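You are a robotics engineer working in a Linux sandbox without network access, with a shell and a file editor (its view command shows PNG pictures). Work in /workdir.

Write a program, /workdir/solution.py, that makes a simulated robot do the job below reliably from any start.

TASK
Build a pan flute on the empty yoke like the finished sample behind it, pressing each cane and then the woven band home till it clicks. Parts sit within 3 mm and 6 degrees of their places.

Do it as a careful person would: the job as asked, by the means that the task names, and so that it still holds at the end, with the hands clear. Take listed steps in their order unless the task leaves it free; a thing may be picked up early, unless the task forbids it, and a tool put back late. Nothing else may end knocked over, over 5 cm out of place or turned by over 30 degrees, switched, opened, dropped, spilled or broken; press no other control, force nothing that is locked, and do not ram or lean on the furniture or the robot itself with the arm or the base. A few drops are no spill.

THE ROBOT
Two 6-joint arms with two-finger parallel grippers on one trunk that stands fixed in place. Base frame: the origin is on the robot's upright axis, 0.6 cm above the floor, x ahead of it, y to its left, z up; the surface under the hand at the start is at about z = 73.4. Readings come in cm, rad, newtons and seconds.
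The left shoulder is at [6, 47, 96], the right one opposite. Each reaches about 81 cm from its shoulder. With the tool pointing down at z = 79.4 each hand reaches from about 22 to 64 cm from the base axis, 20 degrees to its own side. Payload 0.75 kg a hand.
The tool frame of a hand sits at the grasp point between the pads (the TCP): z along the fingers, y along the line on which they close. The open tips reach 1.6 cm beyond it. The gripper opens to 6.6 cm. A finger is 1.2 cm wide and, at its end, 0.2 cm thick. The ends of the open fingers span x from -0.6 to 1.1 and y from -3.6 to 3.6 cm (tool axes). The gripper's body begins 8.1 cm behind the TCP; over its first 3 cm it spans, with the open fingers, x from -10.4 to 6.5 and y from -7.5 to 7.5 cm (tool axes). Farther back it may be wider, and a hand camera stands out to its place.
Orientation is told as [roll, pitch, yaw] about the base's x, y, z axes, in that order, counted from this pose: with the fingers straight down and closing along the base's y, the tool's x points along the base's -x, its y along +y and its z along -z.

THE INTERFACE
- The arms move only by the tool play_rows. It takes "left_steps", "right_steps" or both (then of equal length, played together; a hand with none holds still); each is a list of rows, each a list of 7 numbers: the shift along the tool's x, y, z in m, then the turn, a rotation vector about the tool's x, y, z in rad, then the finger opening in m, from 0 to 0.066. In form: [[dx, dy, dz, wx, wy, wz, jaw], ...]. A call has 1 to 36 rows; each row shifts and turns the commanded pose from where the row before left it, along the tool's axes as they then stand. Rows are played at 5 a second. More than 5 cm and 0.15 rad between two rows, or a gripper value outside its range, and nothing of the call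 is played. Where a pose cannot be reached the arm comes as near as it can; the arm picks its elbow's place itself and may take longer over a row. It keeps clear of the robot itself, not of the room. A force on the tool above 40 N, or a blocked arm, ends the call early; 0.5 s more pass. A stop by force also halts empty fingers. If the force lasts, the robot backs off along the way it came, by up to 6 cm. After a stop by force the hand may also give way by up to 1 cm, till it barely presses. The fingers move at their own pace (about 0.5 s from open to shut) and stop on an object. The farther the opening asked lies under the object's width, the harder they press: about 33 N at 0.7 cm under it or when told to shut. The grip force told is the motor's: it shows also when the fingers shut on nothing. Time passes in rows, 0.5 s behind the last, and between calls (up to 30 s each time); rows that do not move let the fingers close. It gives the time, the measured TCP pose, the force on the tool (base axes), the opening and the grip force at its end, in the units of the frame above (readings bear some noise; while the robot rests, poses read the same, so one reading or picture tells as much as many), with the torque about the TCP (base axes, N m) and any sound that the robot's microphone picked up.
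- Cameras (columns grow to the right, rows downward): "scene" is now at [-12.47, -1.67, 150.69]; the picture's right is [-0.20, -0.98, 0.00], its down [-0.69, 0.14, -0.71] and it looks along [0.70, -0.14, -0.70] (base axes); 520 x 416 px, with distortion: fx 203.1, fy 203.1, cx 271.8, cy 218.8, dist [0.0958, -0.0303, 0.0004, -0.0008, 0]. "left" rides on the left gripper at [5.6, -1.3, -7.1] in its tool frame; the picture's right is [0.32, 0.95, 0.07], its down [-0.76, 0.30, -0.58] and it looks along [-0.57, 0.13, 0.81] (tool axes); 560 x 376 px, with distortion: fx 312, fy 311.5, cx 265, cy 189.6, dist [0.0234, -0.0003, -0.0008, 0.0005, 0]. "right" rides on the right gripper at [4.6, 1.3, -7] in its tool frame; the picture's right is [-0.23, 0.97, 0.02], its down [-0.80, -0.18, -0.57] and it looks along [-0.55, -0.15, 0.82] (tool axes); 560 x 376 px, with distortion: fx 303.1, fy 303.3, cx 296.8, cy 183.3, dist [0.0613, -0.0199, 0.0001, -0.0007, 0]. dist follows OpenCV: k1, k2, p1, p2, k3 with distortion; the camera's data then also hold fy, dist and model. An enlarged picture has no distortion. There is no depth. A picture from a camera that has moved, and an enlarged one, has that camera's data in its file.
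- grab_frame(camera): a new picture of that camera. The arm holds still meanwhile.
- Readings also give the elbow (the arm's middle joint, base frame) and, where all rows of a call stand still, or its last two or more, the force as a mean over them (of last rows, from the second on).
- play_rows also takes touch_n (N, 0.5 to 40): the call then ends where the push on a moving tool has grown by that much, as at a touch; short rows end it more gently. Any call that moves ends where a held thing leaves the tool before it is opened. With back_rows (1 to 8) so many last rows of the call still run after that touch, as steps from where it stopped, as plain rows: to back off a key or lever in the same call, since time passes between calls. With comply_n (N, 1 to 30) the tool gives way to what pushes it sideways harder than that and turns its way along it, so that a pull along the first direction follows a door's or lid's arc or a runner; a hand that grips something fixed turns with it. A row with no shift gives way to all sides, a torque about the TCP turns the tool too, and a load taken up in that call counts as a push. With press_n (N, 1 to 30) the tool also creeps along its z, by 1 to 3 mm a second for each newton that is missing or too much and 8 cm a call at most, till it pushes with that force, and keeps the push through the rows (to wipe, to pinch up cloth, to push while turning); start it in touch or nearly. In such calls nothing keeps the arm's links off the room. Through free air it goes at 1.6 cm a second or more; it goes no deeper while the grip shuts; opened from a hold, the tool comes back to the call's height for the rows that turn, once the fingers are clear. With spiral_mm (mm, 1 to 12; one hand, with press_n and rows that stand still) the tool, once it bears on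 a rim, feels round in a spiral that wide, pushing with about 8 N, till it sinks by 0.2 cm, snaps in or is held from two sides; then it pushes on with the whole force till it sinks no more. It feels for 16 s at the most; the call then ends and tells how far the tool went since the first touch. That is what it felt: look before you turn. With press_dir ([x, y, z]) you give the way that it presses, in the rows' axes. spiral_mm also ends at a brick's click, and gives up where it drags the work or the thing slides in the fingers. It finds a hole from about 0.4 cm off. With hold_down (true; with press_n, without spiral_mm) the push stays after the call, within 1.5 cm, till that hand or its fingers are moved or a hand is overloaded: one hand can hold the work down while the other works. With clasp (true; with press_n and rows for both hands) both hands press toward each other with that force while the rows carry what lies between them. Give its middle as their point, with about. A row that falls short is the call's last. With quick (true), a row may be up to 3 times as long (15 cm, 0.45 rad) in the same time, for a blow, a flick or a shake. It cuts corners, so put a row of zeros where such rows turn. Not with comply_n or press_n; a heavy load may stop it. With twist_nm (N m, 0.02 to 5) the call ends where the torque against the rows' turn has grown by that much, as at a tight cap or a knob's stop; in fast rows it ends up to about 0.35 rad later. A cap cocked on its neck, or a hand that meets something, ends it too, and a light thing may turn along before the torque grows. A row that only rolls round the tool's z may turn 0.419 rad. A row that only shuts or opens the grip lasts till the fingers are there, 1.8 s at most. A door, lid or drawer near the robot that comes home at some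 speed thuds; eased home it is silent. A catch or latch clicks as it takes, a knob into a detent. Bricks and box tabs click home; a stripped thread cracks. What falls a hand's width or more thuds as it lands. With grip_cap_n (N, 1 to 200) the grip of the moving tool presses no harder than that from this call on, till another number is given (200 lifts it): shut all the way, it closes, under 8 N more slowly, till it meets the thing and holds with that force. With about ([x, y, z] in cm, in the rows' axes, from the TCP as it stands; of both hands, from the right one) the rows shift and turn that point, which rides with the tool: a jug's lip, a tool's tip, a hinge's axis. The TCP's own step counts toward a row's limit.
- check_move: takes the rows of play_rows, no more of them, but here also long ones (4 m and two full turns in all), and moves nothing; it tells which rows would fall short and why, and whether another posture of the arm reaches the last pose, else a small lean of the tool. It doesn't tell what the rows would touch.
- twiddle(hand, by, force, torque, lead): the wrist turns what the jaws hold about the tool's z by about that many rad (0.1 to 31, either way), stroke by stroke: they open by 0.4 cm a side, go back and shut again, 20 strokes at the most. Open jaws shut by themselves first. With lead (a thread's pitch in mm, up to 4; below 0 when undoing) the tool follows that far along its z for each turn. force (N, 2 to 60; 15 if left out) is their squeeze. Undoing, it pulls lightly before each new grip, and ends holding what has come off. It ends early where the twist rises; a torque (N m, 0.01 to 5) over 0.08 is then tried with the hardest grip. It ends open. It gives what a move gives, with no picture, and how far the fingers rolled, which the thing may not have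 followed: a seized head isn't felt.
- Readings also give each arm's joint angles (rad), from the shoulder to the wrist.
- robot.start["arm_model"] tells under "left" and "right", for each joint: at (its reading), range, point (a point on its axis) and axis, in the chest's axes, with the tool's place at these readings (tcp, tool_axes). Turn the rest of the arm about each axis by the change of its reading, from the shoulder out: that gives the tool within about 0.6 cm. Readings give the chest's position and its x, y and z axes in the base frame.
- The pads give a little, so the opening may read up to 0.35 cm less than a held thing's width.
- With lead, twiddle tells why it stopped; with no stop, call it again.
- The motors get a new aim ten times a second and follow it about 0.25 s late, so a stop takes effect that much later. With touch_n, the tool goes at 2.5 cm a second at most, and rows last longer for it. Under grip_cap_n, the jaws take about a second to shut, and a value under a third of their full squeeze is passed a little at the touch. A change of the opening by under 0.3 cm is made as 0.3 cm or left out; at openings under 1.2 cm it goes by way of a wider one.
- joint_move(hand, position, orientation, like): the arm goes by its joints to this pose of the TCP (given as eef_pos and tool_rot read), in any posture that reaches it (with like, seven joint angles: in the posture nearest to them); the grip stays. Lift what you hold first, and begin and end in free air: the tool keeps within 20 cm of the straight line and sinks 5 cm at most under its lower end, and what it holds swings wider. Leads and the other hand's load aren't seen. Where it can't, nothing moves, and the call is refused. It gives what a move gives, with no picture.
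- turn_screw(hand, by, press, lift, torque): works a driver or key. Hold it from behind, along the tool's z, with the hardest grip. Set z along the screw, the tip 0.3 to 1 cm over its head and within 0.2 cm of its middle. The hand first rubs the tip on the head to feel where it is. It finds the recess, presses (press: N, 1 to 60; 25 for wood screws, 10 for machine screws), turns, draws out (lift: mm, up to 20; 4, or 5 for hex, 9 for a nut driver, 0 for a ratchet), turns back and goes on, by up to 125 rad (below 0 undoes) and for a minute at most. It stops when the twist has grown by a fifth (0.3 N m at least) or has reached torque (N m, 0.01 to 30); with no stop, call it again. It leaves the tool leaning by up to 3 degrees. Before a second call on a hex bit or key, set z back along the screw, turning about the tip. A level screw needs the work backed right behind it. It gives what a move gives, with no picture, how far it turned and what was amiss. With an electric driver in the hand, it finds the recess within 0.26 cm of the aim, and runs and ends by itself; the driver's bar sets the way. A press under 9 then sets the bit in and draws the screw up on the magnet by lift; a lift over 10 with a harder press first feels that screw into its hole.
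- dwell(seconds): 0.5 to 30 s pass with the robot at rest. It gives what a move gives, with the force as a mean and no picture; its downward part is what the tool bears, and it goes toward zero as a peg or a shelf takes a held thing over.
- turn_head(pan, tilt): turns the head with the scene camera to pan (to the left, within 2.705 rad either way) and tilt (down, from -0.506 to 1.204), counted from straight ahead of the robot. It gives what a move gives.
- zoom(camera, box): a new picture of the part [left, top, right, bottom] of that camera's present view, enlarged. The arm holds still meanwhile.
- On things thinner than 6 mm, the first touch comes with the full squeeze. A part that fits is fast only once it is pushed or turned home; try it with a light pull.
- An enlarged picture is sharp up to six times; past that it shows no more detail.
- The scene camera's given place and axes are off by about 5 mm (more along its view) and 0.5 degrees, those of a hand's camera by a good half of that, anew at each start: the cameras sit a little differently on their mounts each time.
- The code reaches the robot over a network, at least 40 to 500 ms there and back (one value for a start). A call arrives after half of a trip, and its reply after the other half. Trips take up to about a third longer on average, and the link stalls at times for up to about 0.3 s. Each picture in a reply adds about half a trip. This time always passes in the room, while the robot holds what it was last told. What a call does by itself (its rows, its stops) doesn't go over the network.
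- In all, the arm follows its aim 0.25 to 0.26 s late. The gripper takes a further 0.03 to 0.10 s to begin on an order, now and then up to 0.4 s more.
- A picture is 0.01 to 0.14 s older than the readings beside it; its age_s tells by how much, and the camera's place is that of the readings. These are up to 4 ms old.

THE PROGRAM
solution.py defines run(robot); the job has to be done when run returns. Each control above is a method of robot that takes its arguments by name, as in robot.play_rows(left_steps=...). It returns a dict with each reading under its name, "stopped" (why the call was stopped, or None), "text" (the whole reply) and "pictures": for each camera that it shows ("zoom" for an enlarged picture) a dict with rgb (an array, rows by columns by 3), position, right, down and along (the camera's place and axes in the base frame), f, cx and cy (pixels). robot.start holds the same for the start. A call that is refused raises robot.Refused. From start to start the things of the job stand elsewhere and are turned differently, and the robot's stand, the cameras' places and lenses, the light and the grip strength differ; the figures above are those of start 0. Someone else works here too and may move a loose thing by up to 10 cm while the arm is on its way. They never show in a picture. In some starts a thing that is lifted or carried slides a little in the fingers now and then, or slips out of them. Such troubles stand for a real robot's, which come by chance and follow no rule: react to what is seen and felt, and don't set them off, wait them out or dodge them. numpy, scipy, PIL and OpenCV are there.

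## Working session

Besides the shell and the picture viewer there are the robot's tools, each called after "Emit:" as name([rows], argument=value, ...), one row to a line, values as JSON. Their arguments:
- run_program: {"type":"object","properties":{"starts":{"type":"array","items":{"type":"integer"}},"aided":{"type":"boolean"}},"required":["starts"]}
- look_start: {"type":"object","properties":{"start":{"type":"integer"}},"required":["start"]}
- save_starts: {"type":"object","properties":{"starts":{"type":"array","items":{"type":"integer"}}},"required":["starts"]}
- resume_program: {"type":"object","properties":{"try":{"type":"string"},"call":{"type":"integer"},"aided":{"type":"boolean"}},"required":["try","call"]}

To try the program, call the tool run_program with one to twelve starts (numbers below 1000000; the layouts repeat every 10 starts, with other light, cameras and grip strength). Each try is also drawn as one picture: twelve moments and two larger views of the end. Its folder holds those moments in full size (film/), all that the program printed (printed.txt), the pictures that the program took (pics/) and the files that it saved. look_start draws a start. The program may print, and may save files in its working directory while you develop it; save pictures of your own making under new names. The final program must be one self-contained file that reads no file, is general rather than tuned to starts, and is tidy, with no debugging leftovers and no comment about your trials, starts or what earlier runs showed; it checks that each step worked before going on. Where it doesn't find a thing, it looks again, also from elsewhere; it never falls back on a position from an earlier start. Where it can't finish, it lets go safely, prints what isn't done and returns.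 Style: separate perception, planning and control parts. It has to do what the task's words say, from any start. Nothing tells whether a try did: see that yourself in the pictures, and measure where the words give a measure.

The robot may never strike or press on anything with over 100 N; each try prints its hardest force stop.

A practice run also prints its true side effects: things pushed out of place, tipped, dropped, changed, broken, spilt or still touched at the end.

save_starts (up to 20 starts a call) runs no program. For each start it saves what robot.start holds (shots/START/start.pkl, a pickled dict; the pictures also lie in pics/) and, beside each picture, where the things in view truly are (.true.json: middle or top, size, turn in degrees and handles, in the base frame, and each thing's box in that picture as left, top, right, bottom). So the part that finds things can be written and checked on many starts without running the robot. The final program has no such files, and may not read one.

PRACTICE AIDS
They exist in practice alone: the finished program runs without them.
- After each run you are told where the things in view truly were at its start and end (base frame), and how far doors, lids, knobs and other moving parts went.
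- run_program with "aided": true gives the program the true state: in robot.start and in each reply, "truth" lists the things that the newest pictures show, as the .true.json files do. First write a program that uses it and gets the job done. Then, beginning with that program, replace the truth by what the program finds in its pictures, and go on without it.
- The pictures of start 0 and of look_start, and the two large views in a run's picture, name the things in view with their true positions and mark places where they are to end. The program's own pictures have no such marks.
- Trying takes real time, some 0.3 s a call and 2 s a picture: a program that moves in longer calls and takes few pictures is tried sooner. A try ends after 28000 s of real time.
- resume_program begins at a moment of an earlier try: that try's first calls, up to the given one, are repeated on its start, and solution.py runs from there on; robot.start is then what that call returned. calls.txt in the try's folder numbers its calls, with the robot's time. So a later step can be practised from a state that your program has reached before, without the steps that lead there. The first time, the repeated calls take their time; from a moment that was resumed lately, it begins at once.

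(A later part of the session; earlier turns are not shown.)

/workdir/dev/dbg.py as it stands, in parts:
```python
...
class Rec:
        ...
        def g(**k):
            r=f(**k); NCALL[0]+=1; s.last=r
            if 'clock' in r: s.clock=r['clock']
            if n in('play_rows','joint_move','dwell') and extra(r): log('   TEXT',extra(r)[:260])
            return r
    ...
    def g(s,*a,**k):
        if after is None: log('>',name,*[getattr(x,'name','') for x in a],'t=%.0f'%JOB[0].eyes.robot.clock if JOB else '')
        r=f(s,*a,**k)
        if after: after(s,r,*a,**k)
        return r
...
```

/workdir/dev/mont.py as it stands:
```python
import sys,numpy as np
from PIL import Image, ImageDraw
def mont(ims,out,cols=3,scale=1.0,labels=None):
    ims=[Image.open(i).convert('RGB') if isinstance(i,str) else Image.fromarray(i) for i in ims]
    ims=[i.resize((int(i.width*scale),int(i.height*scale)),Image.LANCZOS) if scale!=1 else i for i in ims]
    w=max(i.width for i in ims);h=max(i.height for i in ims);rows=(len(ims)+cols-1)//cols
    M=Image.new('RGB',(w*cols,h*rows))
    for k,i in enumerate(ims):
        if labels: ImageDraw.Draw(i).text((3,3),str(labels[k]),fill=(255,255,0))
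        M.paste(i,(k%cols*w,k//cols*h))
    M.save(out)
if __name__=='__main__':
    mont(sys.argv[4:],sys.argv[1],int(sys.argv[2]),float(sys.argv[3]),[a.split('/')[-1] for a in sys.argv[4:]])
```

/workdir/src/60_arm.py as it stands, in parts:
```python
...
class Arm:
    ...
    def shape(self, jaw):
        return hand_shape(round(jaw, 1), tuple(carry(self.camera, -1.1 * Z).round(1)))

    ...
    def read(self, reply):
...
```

View /tmp/m.jpg

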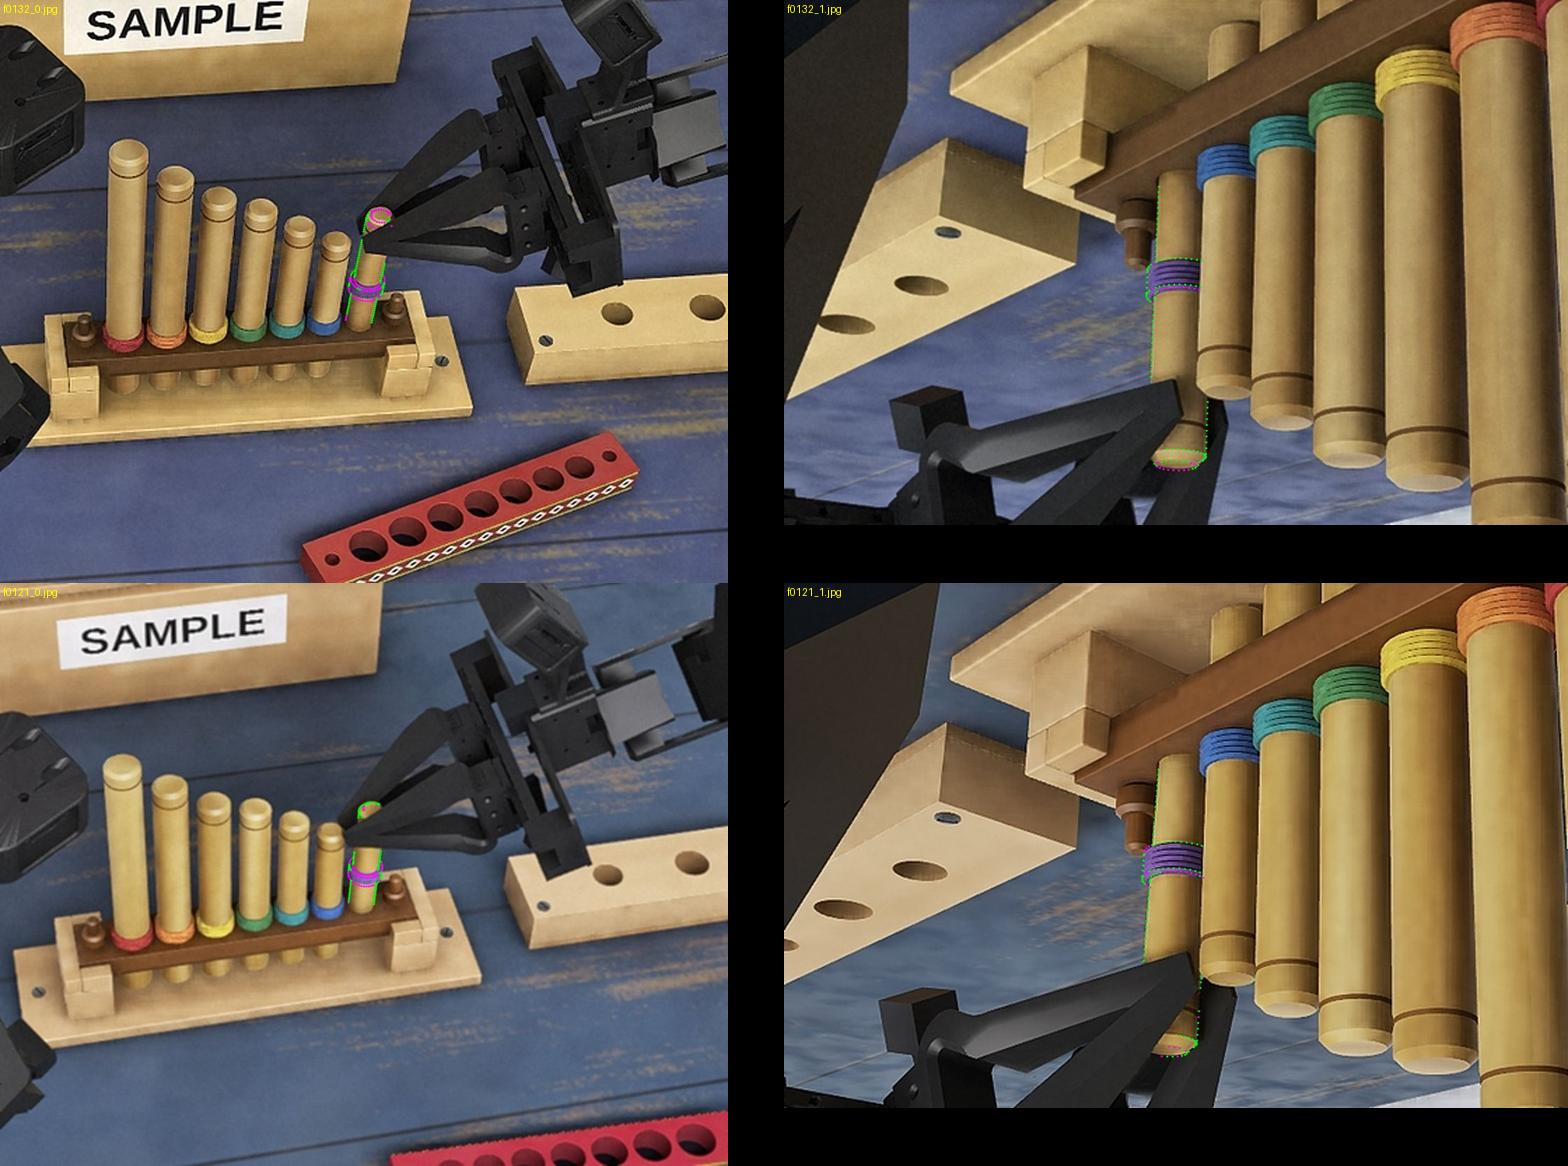

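```bash
cd /workdir && python3 dev/mont.py /tmp/m.jpg 2 0.75 runs/015_start2/f0145_[01].jpg runs/015_start2/f0166_[01].jpg; sed -n '/SNAP purple/,$p' runs/015_start0/dbg.txt | grep -e WATCH -e transfer -e slide -e sight| cut -c1-170; python3 - <<'E'
import cv2,numpy as np,glob
f=sorted(glob.glob('/workdir/runs/015_start2/pics/*zoom.png'))[-1]; im=cv2.imread(f); print(f,im.shape)
# front face corners in the montage panel (scale 1.5): bottom-near, top-near, top-far, bottom-far
P=np.float32([(1519-840,721-625),(1524-840,792-625),(880-840,1081-625),(880-840,1037-625)])/1.5
H=cv2.getPerspectiveTransform(P,np.float32([(20,20),(20,180),(970,180),(970,20)]))
w=cv2.warpPerspective(im,H,(990,200),flags=cv2.INTER_CUBIC); m=cv2.imread('/tmp/m.jpg'); pad=np.zeros((200,m.shape[1],3),'u1'); pad[:,:990]=w
cv2.imwrite('/tmp/m.jpg',np.vstack([m,pad]))
p=w[:,60:600].astype(float).mean(1); g=np.linalg.norm(np.diff(p,axis=0),axis=1); print([(round((i-19.5)/100,2),int(g[i])) for i in range(2,197) if g[i]==g[i-2:i+3].max() and g[i]>5])
E
```

```text
[248]    transfer right purple cane 0.59 at [-0.  -0.   7.5] lean 70 az 29 q [ 0.94  0.97  1.29 -2.19  0.53  2.4 ]
[252]     fit 111 sight purple cane 1 sup [0.77] [175] step [-0.01  0.   -0.  ] [-0.06  0.47  0.  ]
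[253]    slide right to [50.97  3.87 82.91] miss mm [ 0.81 -1.47  0.2 ] deg [-0.09 -0.21  0.01] F [-6. -7.  4.] w 3.42
[255]    slide right to [51.12  3.86 87.55] miss mm [ 0.2  -1.71 -0.82] deg [ 0.04  0.11 -0.25] F [ 5.  8. -5.] w 1.18
[261]    WATCH mm [15.86 -2.14 66.83] tilt [ 1.24 -0.07] yaw 150.3 pinch [0.6 0.3 7.7] f 115
[262]    slide right to [ 49.14 -22.04  88.17] miss mm [ 1.56  0.44 -1.28] deg [-0.36  0.19 -0.19] F [ 2. -1.  2.] w 1.1
[264]    WATCH mm [-1.    2.08 46.78] tilt [ 3.82 -8.01] yaw 150.2 pinch [0.6 0.2 7.7] f 118
[265]    slide right to [ 49.23 -22.05  86.68] miss mm [0.68 0.19 1.84] deg [ 0.04 -0.11  0.27] F [-7. -0.  4.] w 1.1
[269]    WATCH mm [-0.59 -0.58 23.85] tilt [ 1.83 -0.38] yaw 149.9 pinch [0.7 0.3 7.6] f 121
[270]    slide right to [ 50.23 -21.43  83.45] miss mm [ 2.02 -2.35 16.54] deg [ 1.83 -0.24  0.06] F [-12. -10.  16.] w 1.09
[271]    slide right to [ 50.23 -21.43  83.45] miss mm [ 3.81 -2.13 12.62] deg [ 1.16 -0.66  0.01] F [-19. -12.  27.] w 1.09
/workdir/runs/015_start2/pics/400_zoom.png (375, 560, 3)
[(-0.07, 14), (0.12, 13), (0.29, 8), (1.25, 8), (1.44, 19), (1.62, 17)]
```

View /tmp/m.jpg

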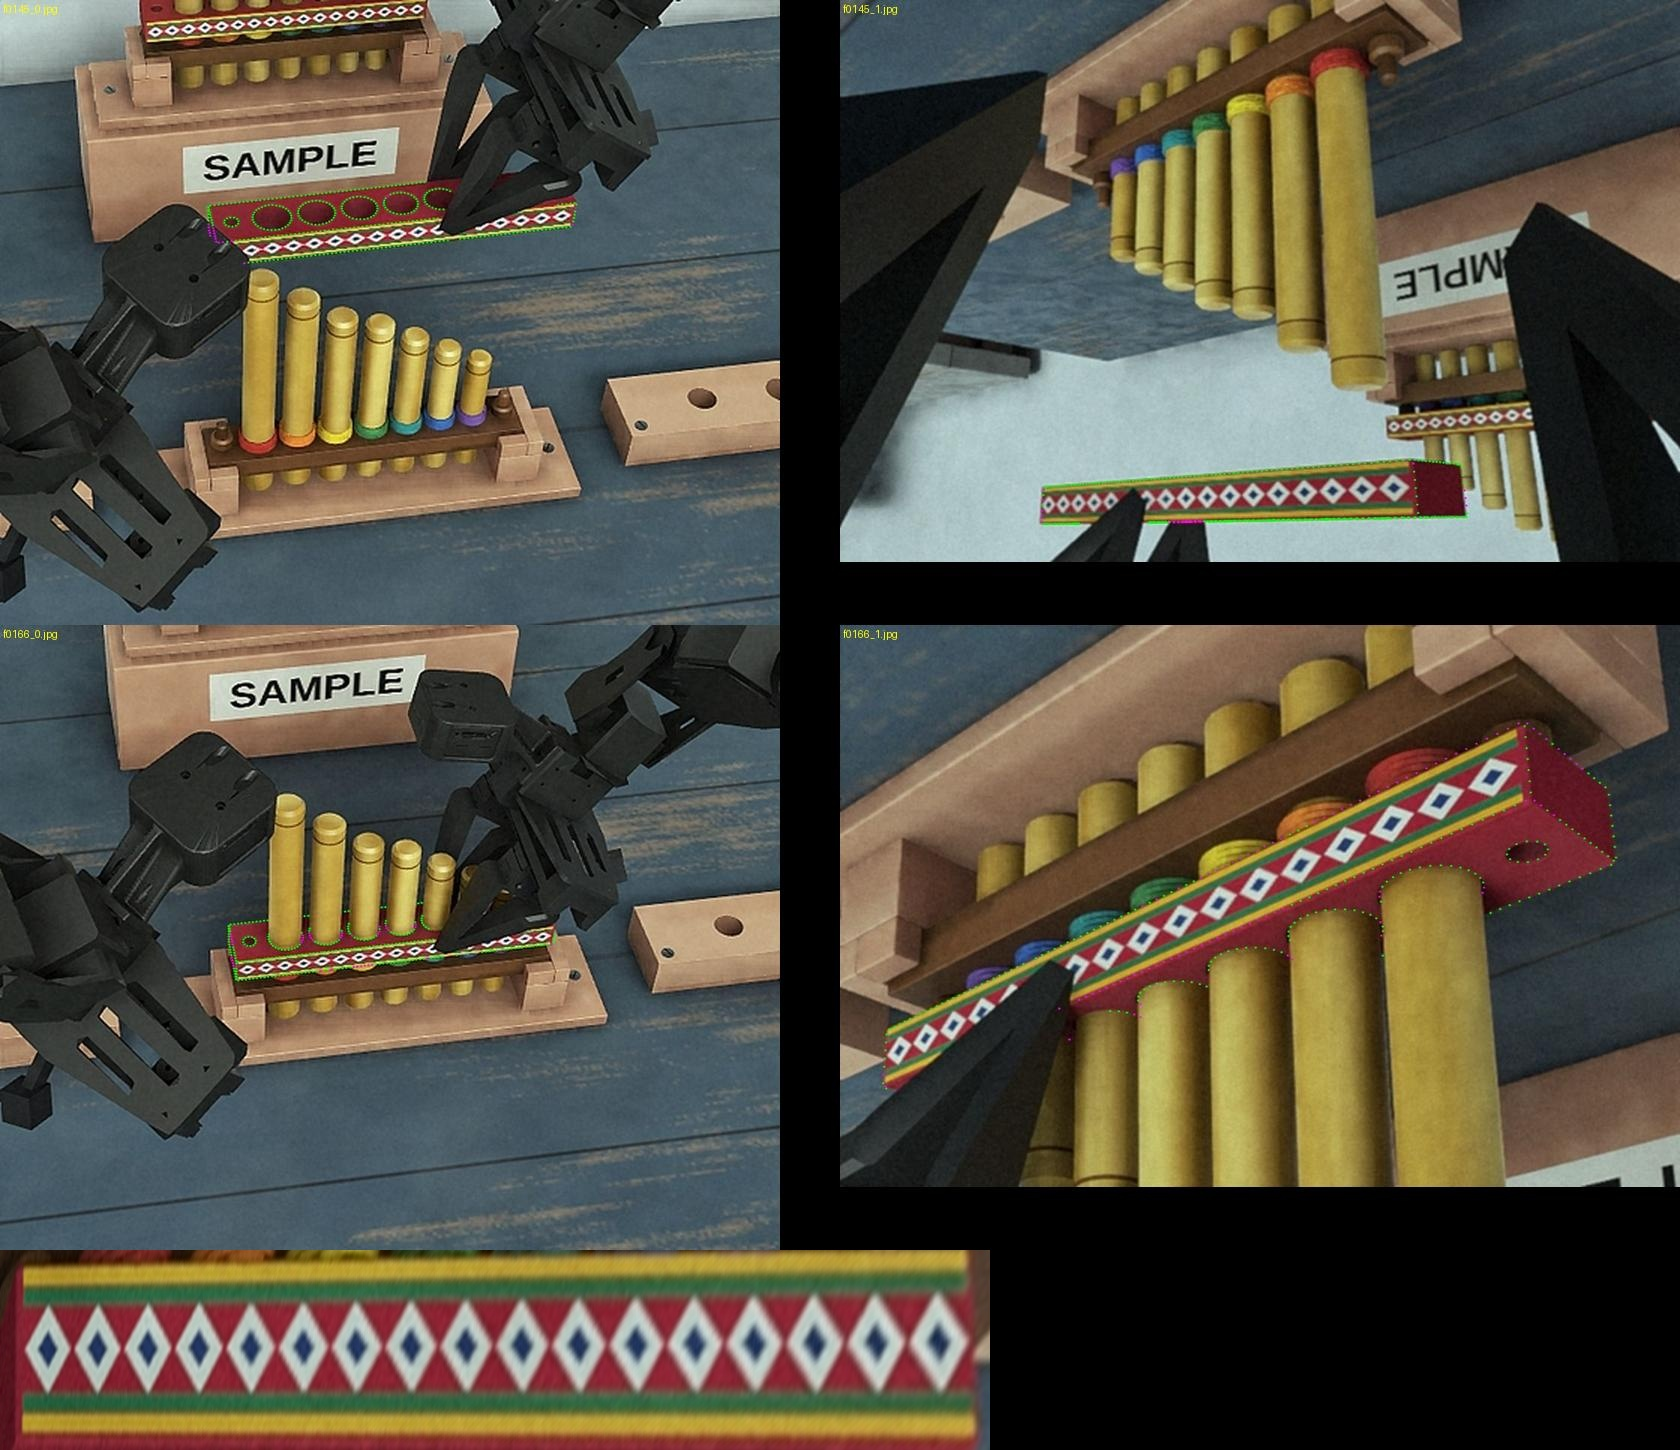

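```bash
cd /workdir && python3 - <<'E'
import re,glob
G=dict(zip("red orange yellow green teal blue purple band".split(),(1.9,1.82,1.74,1.66,1.58,1.5,1.42,3.0)))
for f in sorted(glob.glob('runs/015*/dbg.txt')):
    out=[]
    for blk in open(f).read().split('> pick ')[1:]:
        a,n=blk.split()[:2]; g=re.search(r'grip \w+ 0.0 -> (\S+)',blk); p=re.search(r'pinch \[(.*?)\]',blk); w=re.findall(r' w (\S+)',blk.split('> release')[0])
        t=re.search(r'tilt \[(.*?)\]',blk)
        if g and p: out.append(f"{a[0]}{n[:3]} {float(g[1])-G[n]:.2f}/{float(w[-1])-G[n]:.2f} x{p[1].split()[0]} t{max(abs(float(v)) for v in t[1].split()):.0f}")
    print(f[5:16],'|'.join(out))
E
grep -h "TEXT" runs/015*/dbg.txt | sed 's/.*TEXT//' | cut -c1-80 | sort | uniq -c
```

```text
015_start0/ rred -0.19/-0.19 x0.1 t1|lora -0.17/-0.19 x0. t1|rora -0.19/-0.17 x-0. t0|ryel -0.19/-0.17 x0.1 t0|rgre -0.17/-0.17 x0.1 t2|ltea -0.17/-0.17 x0. t1|rtea -0.17/-0.17 x-0.1 t1|rblu -0.19/-0.19 x-0. t0|rpur -0.24/-0.33 x0.6 t1
015_start1/ rred -0.37/-0.42 x-0.1 t1|lora -0.16/-0.16 x-0.1 t1|rora -0.17/-0.17 x0. t1|lyel -0.19/-0.17 x-0. t0|ryel -0.18/-0.18 x0.3 t1|rgre -0.18/-0.16 x0. t1|rtea -0.28/-0.29 x0.5 t3|lblu -0.16/-0.16 x-0.1 t2|rblu -0.16/-0.17 x-0. t1|rpur -0.16/-0.16 x-0.3 t1
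015_start2/ lred -0.20/-0.20 x0.4 t2|rred -0.20/-0.20 x-0.1 t1|rora -0.19/-0.16 x0. t1|lyel -0.15/-0.15 x0.2 t2|ryel -0.19/-0.19 x-0.1 t1|rgre -0.18/-0.18 x0.2 t1|rtea -0.17/-0.17 x0.2 t2|rblu -0.21/-0.17 x-0.1 t1|lpur -0.16/-0.16 x0.4 t1|rpur -0.16/-0.16 x-0. t2|rban -0.11/-0.11 x3. t1
015_start25 rpur -0.20/-0.20 x0.1 t1|lpur -0.16/-0.16 x0.3 t0|rblu -0.17/-0.20 x0.3 t0|lblu -0.17/-0.17 x0.1 t1|rtea -0.18/-0.18 x-0.2 t1|ltea -0.18/-0.18 x-0.3 t1|lgre -0.18/-0.18 x0.3 t1|lyel -0.19/-0.19 x0.2 t1
015_start7/ lred -0.18/-0.18 x0.2 t2|rred -0.14/-0.18 x-0. t1
015_start9/ rred -0.19/-0.19 x0.3 t1|lora -0.22/-0.22 x0.3 t1|rora -0.19/-0.19 x-0.4 t1
      1  heard: pop
     25  heard: snap
      1  stops so far: 1, the hardest at 40 N | stopped in row 2 (left hand): the force 
      2  stops so far: 1, the hardest at 40 N | stopped in row 3 (right hand): the force
      1  stops so far: 1, the hardest at 40 N | stopped in row 6 (right hand): the force
```

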